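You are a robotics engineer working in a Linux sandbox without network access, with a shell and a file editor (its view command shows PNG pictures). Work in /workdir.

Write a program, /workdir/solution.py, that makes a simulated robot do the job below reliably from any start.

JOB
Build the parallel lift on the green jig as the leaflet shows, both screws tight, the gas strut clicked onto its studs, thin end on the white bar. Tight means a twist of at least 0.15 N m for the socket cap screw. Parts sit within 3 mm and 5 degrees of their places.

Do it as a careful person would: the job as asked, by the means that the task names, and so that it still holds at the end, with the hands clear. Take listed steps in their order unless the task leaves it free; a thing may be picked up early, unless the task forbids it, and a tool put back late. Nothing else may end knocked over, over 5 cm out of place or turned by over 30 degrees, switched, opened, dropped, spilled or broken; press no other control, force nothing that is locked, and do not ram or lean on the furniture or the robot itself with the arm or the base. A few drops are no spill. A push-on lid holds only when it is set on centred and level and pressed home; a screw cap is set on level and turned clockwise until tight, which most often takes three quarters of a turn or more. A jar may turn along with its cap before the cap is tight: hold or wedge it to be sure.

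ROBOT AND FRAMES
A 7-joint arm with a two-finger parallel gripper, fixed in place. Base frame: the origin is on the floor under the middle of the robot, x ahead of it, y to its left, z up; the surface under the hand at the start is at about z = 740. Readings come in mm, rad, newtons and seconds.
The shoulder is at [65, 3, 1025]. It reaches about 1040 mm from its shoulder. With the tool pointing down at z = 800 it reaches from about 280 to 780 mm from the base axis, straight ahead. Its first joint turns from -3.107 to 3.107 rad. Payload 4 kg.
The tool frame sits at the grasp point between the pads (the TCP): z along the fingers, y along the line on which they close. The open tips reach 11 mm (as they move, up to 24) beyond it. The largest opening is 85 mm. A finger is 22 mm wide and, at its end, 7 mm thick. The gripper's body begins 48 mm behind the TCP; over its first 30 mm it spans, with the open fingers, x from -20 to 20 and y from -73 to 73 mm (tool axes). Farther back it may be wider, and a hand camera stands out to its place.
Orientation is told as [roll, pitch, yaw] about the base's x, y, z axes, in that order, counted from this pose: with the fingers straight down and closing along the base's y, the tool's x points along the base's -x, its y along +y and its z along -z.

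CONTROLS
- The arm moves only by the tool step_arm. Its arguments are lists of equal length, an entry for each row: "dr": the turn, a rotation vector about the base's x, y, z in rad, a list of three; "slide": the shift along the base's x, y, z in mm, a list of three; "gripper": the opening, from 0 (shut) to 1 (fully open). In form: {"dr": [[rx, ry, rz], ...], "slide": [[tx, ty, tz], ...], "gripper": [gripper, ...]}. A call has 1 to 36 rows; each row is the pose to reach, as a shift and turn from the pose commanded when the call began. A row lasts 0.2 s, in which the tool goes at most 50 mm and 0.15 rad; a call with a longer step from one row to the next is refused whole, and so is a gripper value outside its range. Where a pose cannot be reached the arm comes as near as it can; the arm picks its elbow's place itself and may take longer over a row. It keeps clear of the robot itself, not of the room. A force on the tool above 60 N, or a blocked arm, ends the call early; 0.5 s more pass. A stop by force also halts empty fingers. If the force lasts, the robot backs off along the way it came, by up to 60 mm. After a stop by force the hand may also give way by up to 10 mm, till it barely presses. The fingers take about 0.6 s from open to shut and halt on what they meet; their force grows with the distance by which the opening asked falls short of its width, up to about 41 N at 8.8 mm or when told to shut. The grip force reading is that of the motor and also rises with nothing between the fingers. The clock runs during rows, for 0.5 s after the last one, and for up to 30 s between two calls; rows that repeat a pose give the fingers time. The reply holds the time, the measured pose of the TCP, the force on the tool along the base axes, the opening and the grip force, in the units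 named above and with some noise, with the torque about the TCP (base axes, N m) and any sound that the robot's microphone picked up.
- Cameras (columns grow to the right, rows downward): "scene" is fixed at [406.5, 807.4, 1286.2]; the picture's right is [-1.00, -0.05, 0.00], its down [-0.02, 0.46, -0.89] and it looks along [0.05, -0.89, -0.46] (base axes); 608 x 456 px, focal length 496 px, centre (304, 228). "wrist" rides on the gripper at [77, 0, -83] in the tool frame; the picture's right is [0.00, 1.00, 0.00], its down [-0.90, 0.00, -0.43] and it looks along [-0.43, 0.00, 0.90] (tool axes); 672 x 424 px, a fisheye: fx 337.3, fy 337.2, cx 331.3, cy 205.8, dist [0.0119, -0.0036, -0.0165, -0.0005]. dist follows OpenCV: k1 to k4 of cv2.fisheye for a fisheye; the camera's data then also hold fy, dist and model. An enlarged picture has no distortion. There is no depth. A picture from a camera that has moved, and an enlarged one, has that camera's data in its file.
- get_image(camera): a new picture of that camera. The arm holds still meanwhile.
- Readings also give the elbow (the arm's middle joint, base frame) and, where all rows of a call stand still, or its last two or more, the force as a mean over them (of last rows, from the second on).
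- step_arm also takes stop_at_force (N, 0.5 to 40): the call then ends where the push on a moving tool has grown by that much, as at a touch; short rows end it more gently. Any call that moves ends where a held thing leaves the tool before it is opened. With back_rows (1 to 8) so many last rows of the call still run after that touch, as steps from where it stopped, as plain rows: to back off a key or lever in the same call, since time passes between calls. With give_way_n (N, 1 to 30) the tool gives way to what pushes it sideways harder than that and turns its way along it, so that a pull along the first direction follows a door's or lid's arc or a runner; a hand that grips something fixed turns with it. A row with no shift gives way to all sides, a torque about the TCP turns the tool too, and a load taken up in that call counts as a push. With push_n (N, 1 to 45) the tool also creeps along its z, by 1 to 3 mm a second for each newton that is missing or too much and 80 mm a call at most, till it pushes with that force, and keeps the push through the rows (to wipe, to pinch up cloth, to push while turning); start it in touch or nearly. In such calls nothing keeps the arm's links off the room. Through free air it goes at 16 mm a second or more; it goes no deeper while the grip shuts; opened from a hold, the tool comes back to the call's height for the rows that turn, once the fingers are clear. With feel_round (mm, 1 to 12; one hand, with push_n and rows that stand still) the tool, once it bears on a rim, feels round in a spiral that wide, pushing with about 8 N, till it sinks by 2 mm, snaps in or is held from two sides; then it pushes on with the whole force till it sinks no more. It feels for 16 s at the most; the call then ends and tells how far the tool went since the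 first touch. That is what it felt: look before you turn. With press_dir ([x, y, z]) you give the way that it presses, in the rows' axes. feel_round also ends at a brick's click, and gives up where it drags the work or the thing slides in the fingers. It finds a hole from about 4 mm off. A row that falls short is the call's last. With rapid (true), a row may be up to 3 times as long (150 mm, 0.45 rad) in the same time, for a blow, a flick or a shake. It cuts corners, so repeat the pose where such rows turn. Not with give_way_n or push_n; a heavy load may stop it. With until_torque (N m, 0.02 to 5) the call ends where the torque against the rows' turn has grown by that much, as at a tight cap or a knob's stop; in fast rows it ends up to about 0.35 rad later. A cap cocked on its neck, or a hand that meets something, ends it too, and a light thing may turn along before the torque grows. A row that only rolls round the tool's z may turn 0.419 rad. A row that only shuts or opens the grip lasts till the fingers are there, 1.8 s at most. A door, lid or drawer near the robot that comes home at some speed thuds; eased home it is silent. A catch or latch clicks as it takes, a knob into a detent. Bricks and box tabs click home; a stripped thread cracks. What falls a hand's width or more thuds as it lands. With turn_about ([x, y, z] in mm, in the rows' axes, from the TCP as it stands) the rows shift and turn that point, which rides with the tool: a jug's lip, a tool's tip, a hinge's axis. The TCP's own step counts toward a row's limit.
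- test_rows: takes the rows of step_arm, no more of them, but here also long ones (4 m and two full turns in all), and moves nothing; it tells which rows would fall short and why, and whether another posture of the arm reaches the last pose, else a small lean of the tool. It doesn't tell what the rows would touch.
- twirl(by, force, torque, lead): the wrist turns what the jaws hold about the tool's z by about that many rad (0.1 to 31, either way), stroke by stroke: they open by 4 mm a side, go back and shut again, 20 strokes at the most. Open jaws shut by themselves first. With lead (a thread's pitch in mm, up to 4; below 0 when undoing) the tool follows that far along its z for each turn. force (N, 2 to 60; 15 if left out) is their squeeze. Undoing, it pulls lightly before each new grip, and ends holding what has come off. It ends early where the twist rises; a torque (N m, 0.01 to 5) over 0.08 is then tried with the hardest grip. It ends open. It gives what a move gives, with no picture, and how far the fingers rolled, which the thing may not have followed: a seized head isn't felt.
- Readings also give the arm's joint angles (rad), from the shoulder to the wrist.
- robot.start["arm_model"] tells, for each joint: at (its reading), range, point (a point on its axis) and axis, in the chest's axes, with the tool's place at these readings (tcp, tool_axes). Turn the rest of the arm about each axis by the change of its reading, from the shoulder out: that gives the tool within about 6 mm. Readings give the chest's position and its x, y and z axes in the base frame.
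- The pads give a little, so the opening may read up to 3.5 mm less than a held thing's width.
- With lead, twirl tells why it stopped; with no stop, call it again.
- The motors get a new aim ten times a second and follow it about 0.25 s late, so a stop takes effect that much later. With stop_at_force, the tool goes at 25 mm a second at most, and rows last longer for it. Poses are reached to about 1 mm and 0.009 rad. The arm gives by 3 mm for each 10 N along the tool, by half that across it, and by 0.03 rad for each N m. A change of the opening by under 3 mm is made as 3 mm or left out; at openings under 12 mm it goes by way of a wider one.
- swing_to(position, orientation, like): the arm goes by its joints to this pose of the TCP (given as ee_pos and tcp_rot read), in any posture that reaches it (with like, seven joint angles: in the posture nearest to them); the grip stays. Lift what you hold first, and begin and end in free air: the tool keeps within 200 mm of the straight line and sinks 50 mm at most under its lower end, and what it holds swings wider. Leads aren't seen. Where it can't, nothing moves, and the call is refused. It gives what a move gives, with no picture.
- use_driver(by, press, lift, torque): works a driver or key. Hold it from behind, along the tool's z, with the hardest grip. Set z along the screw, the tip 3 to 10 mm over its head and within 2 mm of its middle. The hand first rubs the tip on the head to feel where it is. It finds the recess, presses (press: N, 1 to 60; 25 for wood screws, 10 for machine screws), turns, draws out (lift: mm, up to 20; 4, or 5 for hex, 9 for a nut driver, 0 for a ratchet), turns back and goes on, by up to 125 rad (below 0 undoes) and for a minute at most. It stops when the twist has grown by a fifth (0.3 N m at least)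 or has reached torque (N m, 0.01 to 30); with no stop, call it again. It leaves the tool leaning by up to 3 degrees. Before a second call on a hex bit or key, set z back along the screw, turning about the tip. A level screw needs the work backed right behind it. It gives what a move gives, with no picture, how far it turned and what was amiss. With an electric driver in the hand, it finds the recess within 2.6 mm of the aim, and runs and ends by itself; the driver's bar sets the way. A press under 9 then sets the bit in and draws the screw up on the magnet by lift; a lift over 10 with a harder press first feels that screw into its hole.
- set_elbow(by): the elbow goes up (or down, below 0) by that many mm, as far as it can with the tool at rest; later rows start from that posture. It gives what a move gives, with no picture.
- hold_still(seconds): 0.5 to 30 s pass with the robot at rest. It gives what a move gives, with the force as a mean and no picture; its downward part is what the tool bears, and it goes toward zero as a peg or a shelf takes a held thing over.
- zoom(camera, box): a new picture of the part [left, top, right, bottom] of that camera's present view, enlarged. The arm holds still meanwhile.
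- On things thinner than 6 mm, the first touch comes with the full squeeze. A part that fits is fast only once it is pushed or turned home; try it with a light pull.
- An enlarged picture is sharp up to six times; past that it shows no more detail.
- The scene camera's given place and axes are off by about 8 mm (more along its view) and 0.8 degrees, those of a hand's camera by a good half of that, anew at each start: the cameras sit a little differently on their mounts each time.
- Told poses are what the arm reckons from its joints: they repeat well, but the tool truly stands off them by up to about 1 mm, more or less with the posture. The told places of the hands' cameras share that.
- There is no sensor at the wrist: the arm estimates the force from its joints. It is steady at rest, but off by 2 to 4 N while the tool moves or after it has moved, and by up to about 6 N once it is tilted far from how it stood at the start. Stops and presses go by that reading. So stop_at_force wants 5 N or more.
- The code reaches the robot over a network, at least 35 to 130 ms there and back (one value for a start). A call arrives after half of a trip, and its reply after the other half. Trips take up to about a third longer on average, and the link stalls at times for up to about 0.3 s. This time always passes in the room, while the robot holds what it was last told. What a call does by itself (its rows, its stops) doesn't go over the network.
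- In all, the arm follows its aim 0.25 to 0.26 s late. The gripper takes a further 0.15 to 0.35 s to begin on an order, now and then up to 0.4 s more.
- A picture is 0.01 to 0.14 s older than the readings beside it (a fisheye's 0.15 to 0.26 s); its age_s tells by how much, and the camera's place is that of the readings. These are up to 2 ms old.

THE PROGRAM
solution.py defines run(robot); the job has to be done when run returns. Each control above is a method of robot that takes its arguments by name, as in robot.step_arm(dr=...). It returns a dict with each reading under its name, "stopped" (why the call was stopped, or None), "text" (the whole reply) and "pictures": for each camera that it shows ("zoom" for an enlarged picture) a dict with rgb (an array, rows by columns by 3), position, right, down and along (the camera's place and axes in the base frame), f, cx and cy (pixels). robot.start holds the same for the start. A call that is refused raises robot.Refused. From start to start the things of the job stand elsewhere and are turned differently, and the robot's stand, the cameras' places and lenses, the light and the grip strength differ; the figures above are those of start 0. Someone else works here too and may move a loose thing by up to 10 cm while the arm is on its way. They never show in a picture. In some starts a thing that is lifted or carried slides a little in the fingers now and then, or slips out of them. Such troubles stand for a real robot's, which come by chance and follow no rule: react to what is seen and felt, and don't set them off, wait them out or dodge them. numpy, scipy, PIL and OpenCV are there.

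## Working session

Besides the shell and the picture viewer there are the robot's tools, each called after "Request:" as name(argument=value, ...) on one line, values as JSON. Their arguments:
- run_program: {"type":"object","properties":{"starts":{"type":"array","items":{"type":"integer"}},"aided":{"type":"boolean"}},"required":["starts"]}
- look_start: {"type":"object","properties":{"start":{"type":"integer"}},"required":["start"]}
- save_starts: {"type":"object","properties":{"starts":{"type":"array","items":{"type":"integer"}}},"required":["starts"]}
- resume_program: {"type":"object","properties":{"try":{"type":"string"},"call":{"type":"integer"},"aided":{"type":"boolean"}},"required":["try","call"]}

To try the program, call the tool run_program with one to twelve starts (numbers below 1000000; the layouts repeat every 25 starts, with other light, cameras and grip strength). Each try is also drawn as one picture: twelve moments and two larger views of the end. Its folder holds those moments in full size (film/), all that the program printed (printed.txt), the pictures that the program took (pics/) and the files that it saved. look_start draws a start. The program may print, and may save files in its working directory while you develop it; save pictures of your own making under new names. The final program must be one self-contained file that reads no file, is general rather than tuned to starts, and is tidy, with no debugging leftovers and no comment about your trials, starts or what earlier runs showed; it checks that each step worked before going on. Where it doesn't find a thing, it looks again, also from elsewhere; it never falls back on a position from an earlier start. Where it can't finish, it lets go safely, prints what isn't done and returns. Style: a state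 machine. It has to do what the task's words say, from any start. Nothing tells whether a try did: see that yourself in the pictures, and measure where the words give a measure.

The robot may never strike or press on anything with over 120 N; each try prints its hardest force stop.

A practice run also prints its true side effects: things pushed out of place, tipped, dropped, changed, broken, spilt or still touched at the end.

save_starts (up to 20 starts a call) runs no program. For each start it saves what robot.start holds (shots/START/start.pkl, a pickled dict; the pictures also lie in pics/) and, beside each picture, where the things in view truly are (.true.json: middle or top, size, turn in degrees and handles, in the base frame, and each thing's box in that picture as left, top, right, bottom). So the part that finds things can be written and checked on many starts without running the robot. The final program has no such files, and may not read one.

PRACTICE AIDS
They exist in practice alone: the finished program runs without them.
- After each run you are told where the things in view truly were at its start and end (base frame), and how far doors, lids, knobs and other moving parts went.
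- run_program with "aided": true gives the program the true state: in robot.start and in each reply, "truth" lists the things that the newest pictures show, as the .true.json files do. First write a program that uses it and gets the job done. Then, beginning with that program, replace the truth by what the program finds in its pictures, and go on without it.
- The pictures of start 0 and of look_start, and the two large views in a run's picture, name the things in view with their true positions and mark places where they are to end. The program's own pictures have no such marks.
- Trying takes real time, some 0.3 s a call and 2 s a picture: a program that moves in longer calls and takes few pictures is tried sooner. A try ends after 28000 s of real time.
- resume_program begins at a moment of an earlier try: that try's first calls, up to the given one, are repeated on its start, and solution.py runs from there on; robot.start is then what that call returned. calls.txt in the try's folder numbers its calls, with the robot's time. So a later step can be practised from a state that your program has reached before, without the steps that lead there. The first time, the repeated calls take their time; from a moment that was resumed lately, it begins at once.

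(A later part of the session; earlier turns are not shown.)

```bash
cd /workdir; cat src/f_eye.py; sed -n 1,330p src/g_job.py
```

```text
# ---------------------------------------------------------------------------------------
# The camera on the hand
# ---------------------------------------------------------------------------------------

SURVEY_BOX = (166, 5, 496, 335)


class Eye:
    """Takes enlarged pictures with the wrist camera."""

    def __init__(self, robot, hand):
        self.robot, self.hand = robot, hand
        self.lens = robot.start["pictures"]["wrist"]
        self.correction = np.eye(4)
        self.table_colour = None

    def overlook(self, radius, azimuth, height, pitch):
        """The tool's pose that puts the camera at a place round the shoulder."""
        axes = tool_axes(azimuth, pitch)
        return pose(self.hand.round_shoulder(radius, azimuth, height) - axes @ CAMERA_MOUNT[:3, 3],
                    axes)

    def shoot(self, box):
        reply = self.robot.zoom(camera="wrist", box=[int(edge) for edge in box])
        return reply["pictures"]["zoom"], self.hand.pose, self.hand.opening

    def develop(self, shot):
        return View(*shot, self.table_colour, self.correction)

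    def view(self, points, margin):
        """A view of the points and of a margin round them, from where the hand is."""
        camera = self.hand.pose @ CAMERA_MOUNT @ self.correction
        pixels = fisheye_pixels(camera, self.lens, points)
        border = margin * self.lens["f"] / np.linalg.norm(points.mean(axis=0) - camera[:3, 3])
        size = np.array(self.lens["rgb"].shape[1::-1])
        half = np.clip(np.ptp(pixels, axis=0).max() / 2 + border, 50, size[1] / 2 - 1)
        middle = np.clip((pixels.min(axis=0) + pixels.max(axis=0)) / 2, half, size - half)
        return self.develop(self.shoot([*(middle - half), *(middle + half)]))


# ---------------------------------------------------------------------------------------
# The job
# ---------------------------------------------------------------------------------------

# What is on the table: the shape, how many, and for each of its rests the usual heights.
STOCK = ((WHITE_BAR, 1, [[0]]), (LEAFLET, 1, [[0]]), (KEY, 1, [[0]]), (PLATE, 2, [[16]]),
         (DOWEL_BOARD, 1, [[0]]), (PLATE_REST, 1, [[0]]), (KEY_BOARD, 1, [[0]]),
         (PLAIN_BAR, 1, [[0]]), (STRUT, 1, [[0]]), (BUSH, 4, [[0], [0]]), (DOWEL, 4, [[4], []]),
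         (SCREW, 2, [[0]]))
MOST_TROUBLES, MOST_PICKS = 9, 16
FIRM_PUSH, MILD_PUSH = 46, 24
SEATED, BUSH_FIT, NUDGE_DEPTH = 1.8, 17.8, 3.5
SCREW_TORQUE, LEAST_TORQUE, SCREW_LEAD = 0.25, 0.18, 1.25


class Slot:
    """A part's place in the assembly.

    The part meets its counterpart at entry above that place, must sink by catch before it may
    be let go, and is let go at one of the release heights or where it bears with the push.
    The host is the thing by which the place is sighted, with a ring on it if there is one.
    """

    def __init__(self, name, shape, at, entry, catch, push, release_heights, host=None, ring=None):
        self.name, self.shape, self.thing = name, shape, Thing(shape, at)
        self.entry, self.catch, self.push = entry, catch, push
        self.release_heights, self.host, self.ring = release_heights, host, ring
        self.filled = self.done = False
        self.proud = 0.0
        self.let_go_at = None
        self.tries = self.picks = 0

    @property
    def pose(self):
        return self.thing.pose


def slots_on(jig):
    """The places of all parts, in the leaflet's order."""
    def at(xy, z, yaw=0.0):
        return jig.pose @ flat_pose(*xy, z, yaw)

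    across = bearing(LINKS[1] - LINKS[0])
    stud = HOLE_OFFSET + BAR_STUD * level(across)[:2]
    dowels = [Slot("dowel %d" % (k + 1), DOWEL, at(hole, JIG_TOP), 12, 3.5, 20, (0, 4),
                   jig, JIG.rings[k]) for k, hole in enumerate(DOWEL_HOLES)]
    bars = [Slot(shape.name, shape, at(side * HOLE_OFFSET, LINK_TOP, across), 38, 30, 9, (0,))
            for shape, side in ((PLAIN_BAR, -1), (WHITE_BAR, 1))]
    bushes = [Slot("bush %d" % (k + 1), BUSH, at(hole, POST_TOP - 25), 37.6, 10, 16,
                   (2.5, 10, 17), dowels[k].thing) for k, hole in enumerate(DOWEL_HOLES)]
    plates = [Slot("plate %d" % (k + 1), PLATE, at(link, POST_TOP), 12.6, 6, 12, (0, 3),
                   jig, JIG.rings[4 + k]) for k, link in enumerate(LINKS)]
    screws = [Slot("screw %d" % (k + 1), SCREW, at(link, POST_TOP - 12), 20, 5, 7, (12, 14),
                   plates[k].thing, PLATE.rings[2]) for k, link in enumerate(LINKS)]
    strut = Slot("strut", STRUT, at((BALL_POST + stud) / 2, 51.5, bearing(stud - BALL_POST)),
                 8, 4, 14, (0,))
    return dowels + bars + bushes + plates + screws + [strut]


def features_of(thing):
    """Groups of points to look at, one close view for each."""
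    if thing.shape.radius < 75:
        return [thing.corners]
    along = thing.shape.corners[:, 0]
    return [thing.corners[side * along > along.max() - 30] for side in (1, -1)]


class Job:
    """The state machine: each state does one step, checks it and returns the next state."""

    def __init__(self, robot):
        self.robot = robot
        self.hand = Hand(robot)
        self.eye = Eye(robot, self.hand)
        self.planner = Planner(self.hand)
        self.jig = self.slot = self.part = self.move = self.load = None
        self.slots, self.shots, self.views, self.mirages = [], [], [], []
        self.surveys = self.troubles = 0
        self.last_held_at = self.hand.place

    def run(self):
        state = self.wake
        while state:
            try:
                state = state()
            except (Trouble, self.robot.Refused) as trouble:
                print("%s: %s" % (state.__name__, trouble))
                self.troubles += 1
                state = self.recover if self.troubles < MOST_TROUBLES + 3 else self.give_up

    # ----- helpers -----

    @property
    def built(self):
        return [self.jig] + [slot.thing for slot in self.slots if slot.filled]

    def loose(self, shape):
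        return [t for t in self.planner.things if t.shape is shape and t not in self.built]

    def nearest_slot(self, point, *shapes):
        return min((slot for slot in self.slots if slot.shape in shapes),
                   key=lambda slot: slot.thing.distance(point))

    def on_jig(self, thing):
        off = apply(inverse(self.jig.pose), thing.centre) - JIG.centre
        return np.all(np.abs(off[:2]) < JIG.half[:2])

    def way_to(self, end):
        opening = self.hand.opening if self.load else max(self.hand.opening, self.hand.asked_opening)
        return self.planner.stations(end, opening, self.load)

    def travel(self, end):
        stations = self.way_to(end)
        if not stations:
            raise Trouble("there is no free way")
        self.hand.go(*stations, stride=30.0 if self.load else 45.0)
        if self.load and not self.holds():
            raise Trouble("the %s has left the fingers" % self.load.shape.name)

    def holds(self):
        grasp = self.move.grasp
        return (5.0 if grasp.use == "pluck" else grasp.width - 4.0) < self.hand.opening < grasp.width + 2.5

    def look(self, points, axes, distance, margin, sight=-EZ):
        """Goes to where the camera sees the points well, and takes a view."""
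        vantages = self.planner.vantages(points, axes, distance, self.hand.opening, self.load,
                                         self.eye.lens, sight)
        for tool in itertools.islice(vantages, 12):
            if self.way_to(tool):
                self.travel(tool)
                return self.eye.view(points, margin)
        raise Trouble("there is no place to look from")

    def side_views(self, points):
        """Slanting views of the points from the left and from the right."""
        azimuth, views = self.hand.azimuth(points.mean(axis=0)), []
        for side in (1, -1):
            slant = rot(level(azimuth) * 0.55 * side)
            with contextlib.suppress(Trouble):
                views.append(self.look(points, slant @ tool_axes(azimuth, 0.3), 200, 25, -slant @ EZ))
        return views

    def doubts(self, thing):
        """Counts the vain tries at a thing in this spot; a dowel seldom stands off its board."""
        odd = thing.shape is DOWEL and thing.upright and all(
            board.distance(thing.pose[:3, 3]) > 0 for board in self.loose(DOWEL_BOARD))
        spot = max(8, thing.shape.radius / 4)
        return odd + sum(np.hypot(*(mirage.centre - thing.centre)[:2]) < spot
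                         for mirage in self.mirages if mirage.shape is thing.shape)

    def take_stock(self, stock):
        """Finds the loose things in the latest survey: where they usually rest, else anywhere."""
        views = [self.eye.develop(shot) for shot in self.shots]
        planner = self.planner
        planner.things, planner.table = self.built, table_outline(views, self.jig)
        for shape, count, heights in stock:
            count -= sum(slot.filled and slot.shape is shape for slot in self.slots)
            if count:
                floors = [planner.floor + np.array(usual) for usual in heights]
                found = find(shape, views, *WORK_AREA, floors, planner.things, count, planner.table)
                planner.things += sorted(found, key=self.doubts)[:count]
        for shape in dict.fromkeys(slot.shape for slot in self.slots):
            empty = [slot for slot in self.slots if slot.shape is shape and not slot.filled]
            unsure = [t for t in self.loose(shape) if t.sharpness < 0.36 or self.doubts(t) or self.on_jig(t)]
            missing = len(empty) - len(self.loose(shape)) + len(unsure)
            if missing:
                planner.things = [thing for thing in planner.things if thing not in unsure]
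                places = [raised(slot.pose, slot.entry * share) for slot in empty for share in (0, 0.5, 0.9)]
                found = unsure + find_fallen(shape, views, planner.floor, planner.things, planner.table, places)
                found.sort(key=lambda thing: 0.3 * (self.doubts(thing) - thing.share) - thing.merit
                           + 0.06 * thing.askew
                           + min(0.3, np.linalg.norm(thing.centre - self.last_held_at) / 1000))
                planner.things += distinct(found, self.loose(shape))[:missing]

    def push_down(self, point, radius, opening, above, firm, tight=0.0):
        """Presses with the finger tips on a spot that should come to lie at a point.

        Only in the tight last millimetres of a press fit does it push as hard as it takes.
        Returns by how much the spot stays higher.
        """
        def enough(force):
            left = hand.place[2] - tool[2, 3]
            return force > (firm if left < 0.8 else np.inf if left < tight else min(firm, MILD_PUSH))

        hand = self.hand
        tool = self.planner.poke(point, radius, opening)
        hand.asked_opening = opening
        self.travel(raised(tool, above + 3))
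        hand.settle(raised(tool, above + 3), 0.7)
        proud = np.inf
        for _ in range(6):
            hand.press(tool[:2, 3], tool[2, 3] - 5, np.inf, steady=True, until=enough)
            before, proud = proud, min(proud, hand.pressed_to - tool[2, 3])
            if not 0.8 < proud < min(tight, before - 0.3):
                break
        if opening:
            hand.grip(opening + 7)
        hand.lift(12)
        return proud

    def reach_down(self, tool):
        if not self.hand.feel(tool):
            raise Trouble("the open fingers met something")
        self.hand.settle(tool, 0.7)

    def let_go(self):
        self.hand.grip(self.move.target.opening)
        self.load = None

    def rise(self):
        """Lifts the hand and its load straight up, clear of the parts."""
        lowest = self.planner.lowest(self.hand.pose, self.hand.opening, self.load)
        if lowest < self.planner.floor + 75:
            self.hand.lift(min(90, self.planner.floor + 78 - lowest))

    def judge(self, proud, fast=True):
        """Ends the work on a slot by the height at which its part has been felt.

        A part that is not home is worked on once more, and after that taken up and set in anew.
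        """
        slot = self.slot
        slot.tries += 1
        if abs(proud) < SEATED and fast:
            slot.done, self.troubles = True, 0
            return self.choose
        slot.proud, missing = proud, proud <= -SEATED
        if missing or slot.tries % 2 == 0:
            self.planner.things.remove(slot.thing)
            slot.filled = False
            if not missing:
                self.planner.things.append(Thing(slot.shape, raised(slot.pose, proud)))
                return self.choose
        raise Trouble("the %s is not home (%.1f mm off its height)" % (slot.name, proud))

    # ----- states: getting to know the table -----

    def wake(self):
        """Brings the arm into the posture with its elbow upright, high over the table."""
        for radius, height, azimuth in itertools.product(
                (500, 430), (1220, 1160), (0, self.hand.azimuth(self.hand.place))):
            try:
                self.hand.swing(self.eye.overlook(radius, azimuth, height, 0.44))
                return self.survey
            except self.robot.Refused:
                continue
        self.hand.go(self.eye.overlook(500, 0, 1220, 0.44))
        return self.survey

    def survey(self):
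        """Takes pictures of the whole table, each time from other places."""
        self.hand.asked_opening = FULL_OPENING
        azimuths = np.linspace(-0.95, 0.95, 5) + (0, 0.16, -0.16)[self.surveys % 3]
        self.surveys += 1
        self.shots = []
        for tool in ([self.eye.overlook(405, a, 1100, 0.36) for a in azimuths]
                     + [self.eye.overlook(640, a, 1180, 0.64) for a in azimuths[::-1]]):
            if self.way_to(tool):
                self.travel(tool)
                self.shots.append(self.eye.shoot(SURVEY_BOX))
        if len(self.shots) < 4:
            raise Trouble("the arm cannot look over the table")
        if self.slots:
            return self.find_parts
        self.eye.table_colour = table_colour([shot[0] for shot in self.shots])
        return self.find_jig

    def find_jig(self):
        views = [self.eye.develop(shot) for shot in self.shots]
        rough = candidates(JIG, np.eye(4), TABLE_HEIGHT, views, *WORK_AREA, 1, [])
        if not rough:
            raise Trouble("the jig is not to be seen")
        self.jig = rough[0]
        self.take_stock(STOCK[:3])
        centre = self.jig.centre
        view = self.look(centre[None], tool_axes(self.hand.azimuth(centre), 0.44), 400, 250)
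        best = max((fit(jig, [view], 25, freedoms(jig, (EX, EY, EZ)))
                    for jig in (self.jig, reversed_thing(self.jig))), key=lambda t: t.sharpness)
        if best.score < 0.4:
            raise Trouble("the jig is not where it seemed to be")
        self.jig.pose = raised(best.pose, TABLE_HEIGHT - best.pose[2, 3])
        self.views = [view]
        return self.measure_jig

    def measure_jig(self):
        """Sights the jig's holes from several sides and touches its plate."""
        for link, heading, pitch, roll in ((0, 0, 0, 0), (0, 0, 0.7, 0), (0, 1.5, 0, -0.2),
                                           (1, 0, 0, 0), (1, -1.5, 0, 0.2), (1, 1.9, 0, 0)):
            point = apply(self.jig.pose, [*LINKS[link], LINK_TOP])
            axes = tool_axes(self.hand.azimuth(point) + heading, pitch, roll)
            with contextlib.suppress(Trouble):
                self.views.append(self.look(point + box_corners((-30, 30), (-30, 30), [0]), axes, 215, 55))
        sightings = [s for view in self.views for s in sight_jig(self.jig, view)]
        if len(sightings) < 12:
            raise Trouble("too few of the jig's holes are to be seen")
        self.jig.pose = calibrate(self.jig, sightings, 3.0)[1]
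        self.jig.pose[2, 3] += self.push_down(apply(self.jig.pose, EZ * JIG_TOP), 11, 0, 6, 7)
        self.eye.correction, self.jig.pose, misfit = calibrate(self.jig, sightings, 0.3)
        if misfit > 0.5 or abs(self.jig.pose[2, 3] - TABLE_HEIGHT) > 6:
            raise Trouble("the sightings of the jig do not agree")
        self.planner.floor = self.jig.pose[2, 3]
        self.slots = slots_on(self.jig)
        return self.find_parts

    def find_parts(self):
        """Takes stock; a round part that has dropped into its place is left there."""
        self.take_stock(STOCK)
        for slot in self.slots:
            for part in self.loose(slot.shape) if slot.shape.round_about_z else ():
                off = (part.pose - slot.pose)[:3, 3]
                if (not slot.filled and part.upright and np.hypot(*off[:2]) < 4
                        and off[2] < slot.entry + 10 and not self.doubts(part) > 1):
                    self.mirages.append(part)
                    self.planner.things[self.planner.things.index(part)] = slot.thing
                    slot.filled, slot.proud = True, slot.entry - slot.catch
        return self.choose

    # ----- states: bringing a part to its place -----

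    def choose(self):
        """Takes up the first step of the leaflet that is not done."""
        self.slot = slot = next((slot for slot in self.slots if not slot.done), None)
        if not slot:
            return self.withdraw
        self.hand.raise_elbow()
        if slot.filled:
            return {DOWEL: self.press_home, BUSH: self.press_home, PLATE: self.press_home,
                    SCREW: self.tighten, STRUT: self.click_on}.get(slot.shape, self.centre_bar)
        self.move, parts = self.plan(), self.loose(slot.shape)
```

```bash
cd /workdir; sed -n 331,640p src/g_job.py
```

```text
        if not self.move and not parts:
            raise Trouble("no %s is to be seen" % slot.shape.name)
        self.part = self.move.thing if self.move else min(parts, key=self.doubts)
        return self.inspect

    def plan(self, only=None):
        """The next move; parts that the coming one would hem in are moved away first."""
        planner, slot = self.planner, self.slot
        later = {s.shape: s for s in self.slots if not s.filled and s.shape is not slot.shape}
        for shape, its_slot in later.items():
            for part in [part for part in self.loose(shape) if only in (None, part)]:
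                move = planner.rescue(part, slot.thing, its_slot, self.slots)
                if move:
                    return move
        parts = [part for part in self.loose(slot.shape) if only in (None, part)]
        in_the_way = [part for part in parts if self.on_jig(part)]
        return planner.next_move(in_the_way, slot) or planner.next_move(parts, slot)

    def inspect(self):
        """Looks closely at the chosen part and its neighbours, and plans anew."""
        part, others, planned = self.part, self.planner.others(self.part), self.move
        axes = tool_axes(self.hand.azimuth(part.centre), 0.3)
        if planned:
            axes = (planned.source.at @ planned.grasp.tool)[:3, :3]
            self.hand.asked_opening = planned.source.opening
        self.mirages.append(Thing(part.shape, part.pose))
        self.views = [self.look(points, axes, 200, 25) for points in features_of(part)]
        found = relocate(part, self.views, others)
        if self.troubles or part.askew or self.on_jig(part) or not planned:
            self.views += [view for points in features_of(part) for view in self.side_views(points)]
            found = relocate_anyhow(found, self.views, others, self.planner.floor)
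        if not found.confirmed:
            raise Trouble("the %s is not where it was seen" % part.shape.name)
        part.pose = found.pose
        for other in others:
            if other not in self.built and other.distance(part.shell).min() < 30:
                found = fit(other, self.views, 3, None, self.planner.others(other))
                if found.confirmed and found.share > 0.2:
                    other.pose = found.pose
        self.move = self.plan(part)
        if not self.move and not planned:
            raise Trouble("the %s cannot be reached" % part.shape.name)
        self.mirages.pop()
        self.slot.picks += 1
        if self.slot.picks > MOST_PICKS:
            return self.give_up
        if not self.move:
            return self.choose
        return self.nudge if self.move.grasp.use == "nudge" else self.take

    def nudge(self):
        """Draws a part that cannot be gripped out of its corner."""
        hand, move = self.hand, self.move
        tool, shift = move.source.at @ move.grasp.tool, (move.target.at - move.source.at)[:3, 3]
        hand.asked_opening = 0
        self.travel(raised(tool, 25))
        self.reach_down(raised(tool, 5))
        hand.press(tool[:2, 3], tool[2, 3] - 4, 4, step=1.5)
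        hand.rows([-NUDGE_DEPTH * EZ] * 2 + list(segment(np.zeros(3), shift, 2.5) - NUDGE_DEPTH * EZ))
        self.last_held_at = apply(move.target.at, move.thing.shape.centre)
        self.rise()
        return self.survey

    def take(self):
        hand, move, part = self.hand, self.move, self.move.thing
        likeness = inverse(part.pose) @ move.source.at
        tool = move.source.at @ move.grasp.tool
        hand.asked_opening = move.source.opening
        tips = apply(tool, EZ * tip_reach(move.source.opening))
        near = part.corners[np.linalg.norm(part.corners - tips, axis=1) < 60]
        self.travel(raised(tool, near[:, 2].max() + 22 - tips[2]))
        glance = self.eye.view(near, 12)
        others = self.planner.others(part)
        found = fit(part, self.views + [glance], 3, freedoms(part, (EX, EY, EZ)), others)
        if fit(found, [glance], 0.5, None, others).sharpness < 0.13:
            raise Trouble("the %s has been moved" % part.shape.name)
        part.pose = found.pose
        tool = part.pose @ likeness @ move.grasp.tool
        self.planner.vain_grasps.append(tool)
        hand.go(raised(tool, near[:, 2].max() + 8 - tips[2]))
        self.reach_down(tool)
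        before = hand.pose
        hand.grip(0)
        if not self.holds():
            hand.grip(move.source.opening)
            raise Trouble("the fingers did not get the %s" % part.shape.name)
        self.planner.vain_grasps.pop()
        self.load = Thing(part.shape, as_gripped(move.grasp, inverse(before) @ part.pose @ likeness))
        self.planner.things.remove(part)
        if move.grasp.use == "drag":
            return self.drag
        hand.lift(16)
        return self.aim if move.final else self.lay_down

    def drag(self):
        self.hand.go(self.move.target.at @ self.move.grasp.tool, stride=10)
        return self.leave_on_table

    def put_away(self):
        """Finds a free spot for the part in the hand, so that it can be taken anew."""
        held = Thing(self.load.shape, self.move.source.at)
        self.move = self.planner.staging(held, None, self.planner.things, {},
                                         [(self.move.grasp, Stance(0.0))]) or self.move
        if self.move.final:
            raise Trouble("there is no free spot for the %s" % held.shape.name)
        return self.lay_down

    def lay_down(self):
        tool = self.move.target.at @ inverse(self.load.pose)
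        self.travel(raised(tool, 12))
        if not self.hand.feel(raised(tool, 3)) and self.hand.place[2] > tool[2, 3] + 9:
            self.planner.things.append(Thing(OBSTACLE, flat_pose(*tool[:2, 3], self.planner.floor)))
            raise Trouble("something lies where the %s was to go" % self.load.shape.name)
        self.hand.press(tool[:2, 3], tool[2, 3] - 0.6, 6, step=1.5)
        return self.leave_on_table

    def leave_on_table(self):
        laid = Thing(self.load.shape, self.move.target.at)
        laid.pose = raised(laid.pose, self.planner.floor - laid.rest_height)
        self.planner.things.append(laid)
        self.let_go()
        if self.move.grasp.use in ("drag", "tip"):
            self.hand.go(shifted(self.hand.pose, -30 * self.hand.pose[:3, 2]), stride=8)
            self.last_held_at = laid.centre
            self.rise()
            return self.survey
        self.hand.lift(25)
        return self.choose

    def aim(self):
        """Sights the place with the part in the hand, and how the part sits in the fingers."""
        slot, target = self.slot, self.move.target
        tool = target.at @ inverse(self.load.pose)
        if slot.host:
            rings = [slot.ring] if slot.ring else slot.host.shape.rings
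            points = apply(slot.host.pose, rings[0].points)
            view = self.look(points, tool[:3, :3], 190, 30)
            others = self.planner.things + [Thing(self.load.shape, self.hand.pose @ self.load.pose)]
            host = fit(slot.host, [view], 4, freedoms(slot.host, turns=()),
                       [other for other in others if other is not slot.host])
            mark = (mark_at(slot.ring, host.pose, [view], 1.8, []) if slot.ring
                    else host.centre if host.crisp else None)
            if mark is not None:
                offset, ray = (mark - target.at[:3, 3]) * [1, 1, 0], unit(view.eye - mark)
                if ray[2] < 0.82:
                    offset -= ray * (ray @ offset) * [1, 1, 0]
                target.at = shifted(target.at, offset)
                if tool[2, 2] < -0.94:
                    slot.thing.pose = shifted(slot.pose, (target.at - slot.pose)[:3, 3] * [1, 1, 0])
        else:
            self.travel(raised(tool, slot.entry + 15))
        held = Thing(self.load.shape, self.hand.pose @ self.load.pose)
        near = held.corners[np.linalg.norm(held.corners - self.hand.place, axis=1) < 90]
        slide = slide_in_hand(held, self.eye.view(near, 14))
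        self.load.pose = inverse(self.hand.pose) @ raised(held.pose, -slide)
        return self.insert

    def insert(self):
        hand, slot = self.hand, self.slot
        release = self.move.target.at @ inverse(self.load.pose)
        seat = release[2, 3] - (self.move.target.at[2, 3] - slot.pose[2, 3])
        above = raised(release, seat + slot.entry + 4 - release[2, 3])
        self.travel(above)
        hand.settle(above)
        hand.sounds.clear()
        hand.press(release[:2, 3], release[2, 3], slot.push)
        if hand.pressed_to > seat + slot.entry - slot.catch:
            hand.feel_round(slot.push)
            if hand.pressed_to > seat + slot.entry - 1.5:
                raise Trouble("the %s does not go in" % slot.name)
            hand.press(hand.place[:2], release[2, 3], slot.push)
        slot.filled, slot.proud, slot.let_go_at = True, hand.pressed_to - seat, hand.pose
        self.let_go()
        self.planner.things.append(slot.thing)
        hand.lift(20)
        return self.choose

    # ----- states: making it fast -----

    def press_home(self):
        slot = self.slot
        top, radius, opening, above, firm, tight = {DOWEL: (50, 3.9, 0, 14, FIRM_PUSH, 10),
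                                                    BUSH: (25, 9, 13, 20, FIRM_PUSH, BUSH_FIT),
                                                    PLATE: (8, 11, 0, 4, 12, 0)}[slot.shape]
        proud = self.push_down(apply(slot.pose, EZ * top), radius, opening,
                               max(slot.proud + 4, above), firm, tight)
        if slot.shape is BUSH and proud > BUSH_FIT:
            bar = self.nearest_slot(slot.thing.centre, PLAIN_BAR, WHITE_BAR)
            bar.done, bar.tries = False, 0
        return self.judge(proud)

    def bar_offset(self, ring):
        """How far a hole of the bar lies off its dowel."""
        slot = self.slot
        points = apply(slot.pose, ring.points)
        bush = self.nearest_slot(points[0], BUSH)
        if bush.done:
            return np.zeros(3)
        pin = (Thing(BUSH, raised(bush.pose, bush.proud)) if bush.filled
               else self.nearest_slot(points[0], DOWEL).thing)
        view = self.look(points, tool_axes(self.hand.azimuth(points[0])), 200, 16)
        pin = fit(pin, [view], 3, None, [self.jig, slot.thing])
        bar = fit(slot.thing, [view], 4.5, freedoms(slot.thing, turns=()), [pin])
        if not (bar.crisp and pin.crisp):
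            raise Trouble("the %s is not seen on its dowels" % slot.name)
        return (apply(bar.pose, ring.centre) - pin.centre) * [1, 1, 0]

    def centre_bar(self):
        """Centres the bar's holes on the dowels, as the bushes need it."""
        hand, slot = self.hand, self.slot
        offsets = [self.bar_offset(ring) for ring in BAR_RINGS]
        slot.tries += 1
        if np.linalg.norm(offsets, axis=1).max() < (1.4 if slot.tries < 5 else 2.0):
            slot.done, self.troubles = True, 0
            return self.choose
        if slot.tries > 6:
            raise Trouble("the %s cannot be centred" % slot.name)
        tool, opening = slot.let_go_at, 40
        hand.asked_opening = opening
        self.travel(raised(tool, 24))
        self.reach_down(tool)
        along = slot.pose[:3, 0]
        shift = along * (along @ (hand.place - tool[:3, 3])) - np.mean(offsets, axis=0)
        turn = np.cross(offsets[0] - offsets[1], along) / (2 * BAR_HOLE)
        tool = pose(tool[:3, 3] + shift, rot(turn) @ tool[:3, :3])
        hand.grip(0)
        hand.go(raised(tool, 4))
        hand.settle(raised(tool, 2.5), 0.3)
        hand.press(tool[:2, 3], tool[2, 3] - 1, 5, step=1.5)
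        slot.let_go_at = hand.pose
        hand.grip(opening)
        hand.lift(25)
        return self.centre_bar

    def tighten(self):
        """Turns the screw by its head till it is tight, and feels that it has gone all the way."""
        hand, slot = self.hand, self.slot
        tool = self.planner.poke(apply(slot.pose, EZ * (21.5 + np.clip(slot.proud, 0, 8))), 0, 26)
        hand.asked_opening = 26
        self.travel(raised(tool, 14))
        hand.settle(raised(tool, 14))
        self.reach_down(tool)
        twists = []
        for _ in range(8):
            stop = hand.note(self.robot.twirl(by=25, force=15, torque=SCREW_TORQUE, lead=SCREW_LEAD))["stopped"]
            if stop:
                told = re.search(r"at about ([0-9.]+) N m", stop)
                twists.append(float(told[1]) if told else SCREW_TORQUE * ("torque asked" in stop))
                if not told or len(twists) == 3:
                    break
        hand.grip(26)
        hand.lift(15)
        hand.go(raised(tool, 14))
        proud = self.push_down(apply(slot.pose, EZ * 28), 5, 0, 12, 8)
        if max(twists, default=0) < LEAST_TORQUE and abs(proud) < 2:
            slot.proud = 0.0
            raise Trouble("the %s is not tight" % slot.name)
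        return self.judge(proud)

    def click_on(self):
        slot = self.slot
        prouds = [self.push_down(apply(slot.pose, [side * STRUT_SOCKET, 0, 15.3]), 7, 0,
                                 max(slot.proud + 4, 6), FIRM_PUSH, 5) for side in (-1, 1)]
        clicked = any("snap" in sound or "click" in sound for sound in self.hand.sounds)
        return self.judge(max(prouds, key=abs), clicked)

    # ----- states: ending, and getting out of trouble -----

    def recover(self):
        """Gets clear; a part still in the hand is tried again or put away, else all is seen anew."""
        self.last_held_at = self.hand.place
        if self.load and not self.holds():
            self.load = None
        self.rise()
        self.hand.raise_elbow()
        if self.load:
            return self.aim if self.move.final and self.troubles in (1, 4) else self.put_away
        return self.survey if self.troubles < MOST_TROUBLES else self.give_up

    def withdraw(self):
        self.travel(self.eye.overlook(450, self.hand.azimuth(self.jig.centre), 1150, 0.44))
        print("The lift is built.")

    def give_up(self):
        with contextlib.suppress(self.robot.Refused):
            if self.load:
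                lowest = self.planner.lowest(self.hand.pose, self.hand.opening, self.load)
                self.hand.feel(raised(self.hand.pose, self.planner.floor - lowest))
                self.let_go()
            self.rise()
        print("Not done: " + (", ".join(slot.name for slot in self.slots if not slot.done)
                              if self.slots else "all of it, for the jig was not found"))


def run(robot):
    Job(robot).run()
```

```bash
cd /workdir; cat src/c_hand.py
```

```text
# ---------------------------------------------------------------------------------------
# The arm and its hand
# ---------------------------------------------------------------------------------------

UPPER_ARM, FOREARM, WRIST_TO_TCP = 420.8, 314.3, 309.5
JOINT_GIVE = np.array([0.5e-6] * 4 + [2e-6] * 3)
FULL_OPENING = 85.0
SETTLING_ROWS = 4
HARDEST_PUSH = 53
CAMERA_MOUNT = pose((77, 0, -83), np.array([[0, -0.903, -0.43], [1, 0, 0], [0, -0.43, 0.903]]))


def tip_reach(opening):
    """How far the finger tips stand beyond the TCP."""
    return float(np.interp(opening, [0, 10, 20, 30, 40, 50, 60, 85],
                           [24.1, 24.4, 24.2, 23.7, 22.7, 21.1, 18.9, 11.1]))


def finger_parts(opening):
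    """The corners of convex pieces that make up the fingers, in the tool's frame."""
    tip, inner = tip_reach(opening), opening / 2
    knuckle = np.interp(opening, [0, 85], [62, 69]), np.interp(opening, [0, 85], [-63, -84])
    pieces = (([(inner, tip), (inner + 7.5, tip), (inner + 14.5, tip - 37), (inner, tip - 38)], 11),
              ([(inner + 2, tip - 38), (inner + 15, tip - 37), (inner + 32, tip - 47), knuckle,
                (30, -85)], 13.5),
              ([(inner + 1, tip - 41), (inner + 14, tip - 41), (20, -80), (7, -80)], 20))
    return [np.array([(x, side * y, z) for y, z in outline for x in (-half, half)])
            for outline, half in pieces for side in (1, -1)]


@functools.lru_cache(maxsize=None)
def gripper_balls(opening):
    """Centres and radii of balls that cover the fingers, the hand, its camera and the wrist."""
    skin = []
    for part, spacing in zip(finger_parts(opening), (4, 4, 8, 8, 9, 9)):
        front, back = part[::2], part[1::2]
        rim = np.vstack([segment(a, b, spacing)[:-1] for a, b in zip(front, np.roll(front, 1, 0))])
        skin += [rim + shift for shift in segment(np.zeros(3), back[0] - front[0], spacing)]
    bulk = ([(x, y, -64, 17) for x in (-6, 6) for y in (-18, 0, 18)]
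            + [(0, 0, -z, 46) for z in (108, 135)] + [(0, 0, -z, 54) for z in range(170, 380, 35)]
            + [(x, y, z, 19) for x in (70, 94) for y in (-9, 9) for z in (-88, -110)]
            + [(-48, 0, z, 19) for z in (-90, -115)] + [(55, y, -160, 36) for y in (-22, 22)])
    balls = np.vstack([np.pad(np.vstack(skin), ((0, 0), (0, 1))), bulk])
    return balls[:, :3], balls[:, 3]


def fisheye_pixels(camera, lens, points):
    """Where points lie in the wrist camera's whole picture."""
    p = apply(inverse(camera), points)
    off_axis = np.arctan2(np.linalg.norm(p[:, :2], axis=1), p[:, 2])
    return [lens["cx"], lens["cy"]] + lens["f"] * off_axis[:, None] * unit(p[:, :2])


class Hand:
    """Moves the tool and keeps its latest readings."""

    def __init__(self, robot):
        self.robot = robot
        self.model = robot.start["arm_model"]
        self.chest = np.array(robot.start["chest position"], float)
        first_joint = self.model["point"][0]
        self.shoulder = self.chest + [first_joint[0], first_joint[1], 0.0]
        self.asked_opening = FULL_OPENING
        self.sounds = []
        self.pressed_to = None
        self.note(robot.start)

    def note(self, reply):
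        self.reply = reply
        axes = Rotation.from_euler("xyz", reply["tcp_rot"]).as_matrix() @ TOOL_DOWN
        self.pose = pose(reply["ee_pos"], axes)
        self.force = np.array(reply["wrist_force"], float)
        self.joints = np.array(reply["joint angles"], float)
        self.opening = reply["width"]
        if reply.get("heard"):
            self.sounds.append(str(reply["heard"]))
        return reply

    @property
    def place(self):
        return self.pose[:3, 3]

    def azimuth(self, place):
        return bearing(place - self.shoulder)

    def round_shoulder(self, radius, azimuth, height):
        return self.shoulder * [1, 1, 0] + radius * level(azimuth) + EZ * height

    def posture(self, tool):
        """Joint angles for a pose with the elbow upright, and the reach that is left."""
        d = tool[:3, 3] - WRIST_TO_TCP * tool[:3, 2] - self.shoulder
        span = np.linalg.norm(d)
        cosine = (span ** 2 - UPPER_ARM ** 2 - FOREARM ** 2) / (2 * UPPER_ARM * FOREARM)
        elbow = np.arccos(np.clip(cosine, -1, 1))
        lift = np.arctan2(np.hypot(d[0], d[1]), d[2]) - np.arctan2(
            FOREARM * np.sin(elbow), UPPER_ARM + FOREARM * np.cos(elbow))
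        m = (rot(EZ * bearing(d)) @ rot(EY * (lift + elbow))).T @ tool[:3, :3] * [-1, -1, 1]
        wrist = [-np.arctan2(m[1, 2], m[0, 2]), np.arccos(np.clip(m[2, 2], -1, 1)),
                 -np.arctan2(m[2, 1], -m[2, 0])]
        if abs(wrist[0]) > 2.0:
            wrist = [wrap(wrist[0] + np.pi), -wrist[1], wrap(wrist[2] + np.pi)]
        return np.array([bearing(d), lift, 0.0, elbow, *wrist]), UPPER_ARM + FOREARM - span

    def strain(self, tool):
        """How awkward a pose is for the arm: 0 at ease, infinite out of reach."""
        q, spare = self.posture(tool)
        if spare < 2.5 or q[3] > 2.48 or abs(q[5]) > 1.95 or abs(q[6]) > 2.85 or q[1] < -0.1:
            return np.inf
        return (max(0, 1 - spare / 35) ** 2 * 2 + max(0, 0.45 - q[5]) * 2
                + max(0, abs(q[6]) - 2.2) * 1.5 + max(0, q[3] - 2.15) * 4
                + max(0, 0.1 - q[1]) * 5 + 0.12 * abs(q[6]))

    def balls(self, tool, opening):
        """Balls that cover the hand and the forearm at a pose."""
        centres, radii = gripper_balls(round(opening))
        q = self.posture(tool)[0]
        elbow = self.shoulder + UPPER_ARM * (level(q[0]) * np.sin(q[1]) + EZ * np.cos(q[1]))
        forearm = np.linspace(apply(tool, -EZ * WRIST_TO_TCP), elbow, 8)
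        return np.vstack([apply(tool, centres), forearm]), np.r_[radii, [60] * 8]

    def compliance(self):
        """How far the TCP gives for each newton on it, as a 3 x 3 matrix."""
        moved, points, axes = np.eye(4), [], []
        for at, point, axis, angle in zip(self.model["at"], self.model["point"],
                                          self.model["axis"], self.joints):
            points.append(apply(moved, point))
            axes.append(moved[:3, :3] @ axis)
            turn = rot(np.array(axis) * (angle - at))
            moved = moved @ pose(point - turn @ point, turn)
        jacobian = np.cross(axes, apply(moved, self.model["tcp"]) - np.array(points)).T
        along = self.pose[:3, 2]
        return jacobian * JOINT_GIVE @ jacobian.T + 0.15 * (np.eye(3) + np.outer(along, along))

    def rows(self, slides, turns=None, **options):
        turns = np.zeros((len(slides), 3)) if turns is None else turns
        return self.note(self.robot.step_arm(
            dr=np.asarray(turns, float).tolist(), slide=np.asarray(slides, float).tolist(),
            gripper=[float(self.asked_opening / FULL_OPENING)] * len(slides), **options))

    def polar(self, tool):
        """A pose as radius, azimuth, height, twist and lean, the last two from the arm's plane."""
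        azimuth = self.azimuth(tool[:3, 3])
        heading, lean = heading_and_lean(rot(-EZ * azimuth) @ tool[:3, :3])
        wrist = self.joints[6] if tool is self.pose else self.posture(tool)[0][6]
        return np.array([np.linalg.norm((tool[:3, 3] - self.shoulder)[:2]), azimuth, tool[2, 3],
                         wrist + wrap(heading - wrist), lean[0], lean[1]])

    def way(self, start, end, stride=45.0):
        """Poses from start to end round the shoulder, a row's step apart."""
        first = self.polar(start)
        change = self.polar(end) - first
        length = np.linalg.norm(change[:3] * [1, first[0] + max(change[0], 0), 1])
        turn = abs(change[1] + change[3]) + np.linalg.norm(change[4:]) + abs(change[1]) / 2
        count = int(max(length / stride, turn / 0.135)) + 1
        poses = []
        for radius, azimuth, height, twist, *lean in first + np.outer(np.arange(1, count + 1) / count, change):
            poses.append(pose(self.round_shoulder(radius, azimuth, height),
                              rot(EZ * azimuth) @ rot([*lean, 0]) @ tool_axes(twist)))
        return poses

    def route(self, *stations, stride=45.0):
        return [step for start, end in zip((self.pose,) + stations, stations)
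                for step in self.way(start, end, stride)]

    def follow(self, poses, **options):
        """Runs through poses; tells whether it did so without a stop."""
        for first in range(0, len(poses), 36 - SETTLING_ROWS):
            chunk = poses[first:first + 36 - SETTLING_ROWS]
            chunk = chunk + chunk[-1:] * SETTLING_ROWS
            turns = [rotvec(t[:3, :3] @ self.pose[:3, :3].T) for t in chunk]
            if self.rows([t[:3, 3] - self.place for t in chunk], turns, **options)["stopped"]:
                return False
            if not is_near(self.pose, chunk[-1], 6.0, 0.06):
                return False
        return True

    def go(self, *stations, stride=45.0):
        """Moves through free air by way of the given poses."""
        if not self.follow(self.route(*stations, stride=stride)):
            raise Trouble("the arm did not get where it was sent (%s)" % self.reply["stopped"])

    def feel(self, tool, force=8.0):
        """Moves slowly to a pose; tells whether it got there without touching anything."""
        return self.follow(self.way(self.pose, tool, 4.0), stop_at_force=force)

    def settle(self, tool, within=0.45, tries=4):
        """Works off the small error that is left after a move."""
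        for _ in range(tries):
            error = tool[:3, 3] - self.place
            turn = rotvec(tool[:3, :3] @ self.pose[:3, :3].T)
            if max(np.hypot(*error[:2]), abs(error[2]) / 2, 70 * np.linalg.norm(turn)) < within:
                break
            self.rows([0.75 * error] * SETTLING_ROWS, [0.75 * turn] * SETTLING_ROWS)

    def lift(self, by):
        count = int(abs(by) / 20) + 1
        self.rows([EZ * by * (k + 1) / count for k in range(count)])

    def grip(self, opening):
        self.asked_opening = opening
        self.rows(np.zeros((2, 3)))

    def raise_elbow(self):
        if abs(self.joints[2]) > 0.3:
            self.note(self.robot.set_elbow(by=200))

    def swing(self, tool):
        """Goes by the joints to a pose, into the posture with the elbow upright."""
        angles = Rotation.from_matrix(tool[:3, :3] @ TOOL_DOWN).as_euler("xyz")
        self.note(self.robot.swing_to(position=tool[:3, 3].tolist(), orientation=angles.tolist(),
                                      like=self.posture(tool)[0].tolist()))

    def press(self, xy, floor, limit, step=2.5, until=None, steady=False):
        """Pushes straight down over xy till the TCP is at the floor or the force at its limit.

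        The arm's give would take the tool aside, so the aim is set off against it; a steady
        push also steers back to the spot of the first touch. The push is taken off again.
        """
        give = self.compliance()[:, 2]
        rest, aim, spot, steer = self.force[2], self.place.copy(), None, np.zeros(2)
        for _ in range(60):
            sag = max(0.0, self.place[2] - aim[2])
            sag += step / 2 if sag > 1.5 else 0.0
            drop = min(step, max(0.8, self.place[2] - floor + 0.4))
            new = np.r_[xy + steer - give[:2] / give[2] * sag, aim[2] - drop]
            stopped = self.rows([new - aim])["stopped"]
            aim = self.place.copy() if stopped else new
            force = self.force[2] - rest
            if (stopped or force > limit or self.force[2] > HARDEST_PUSH or self.place[2] < floor
                    or (until and until(force))):
                break
            if steady and force > 8:
                spot = self.place[:2] if spot is None else spot
                drift = self.place[:2] - spot
                steer = np.clip(steer - (drift - np.clip(drift, -0.3, 0.3)), -4, 4)
        self.pressed_to = self.place[2]
        self.rows([np.r_[xy, self.place[2]] - aim])

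    def feel_round(self, push):
        """Seeks the hole under the held part, and pushes it in."""
        self.rows(np.zeros((2, 3)), push_n=push, feel_round=4, press_dir=[0, 0, -1])
        self.pressed_to = self.place[2]
        self.rows([EZ * push / 2])
```

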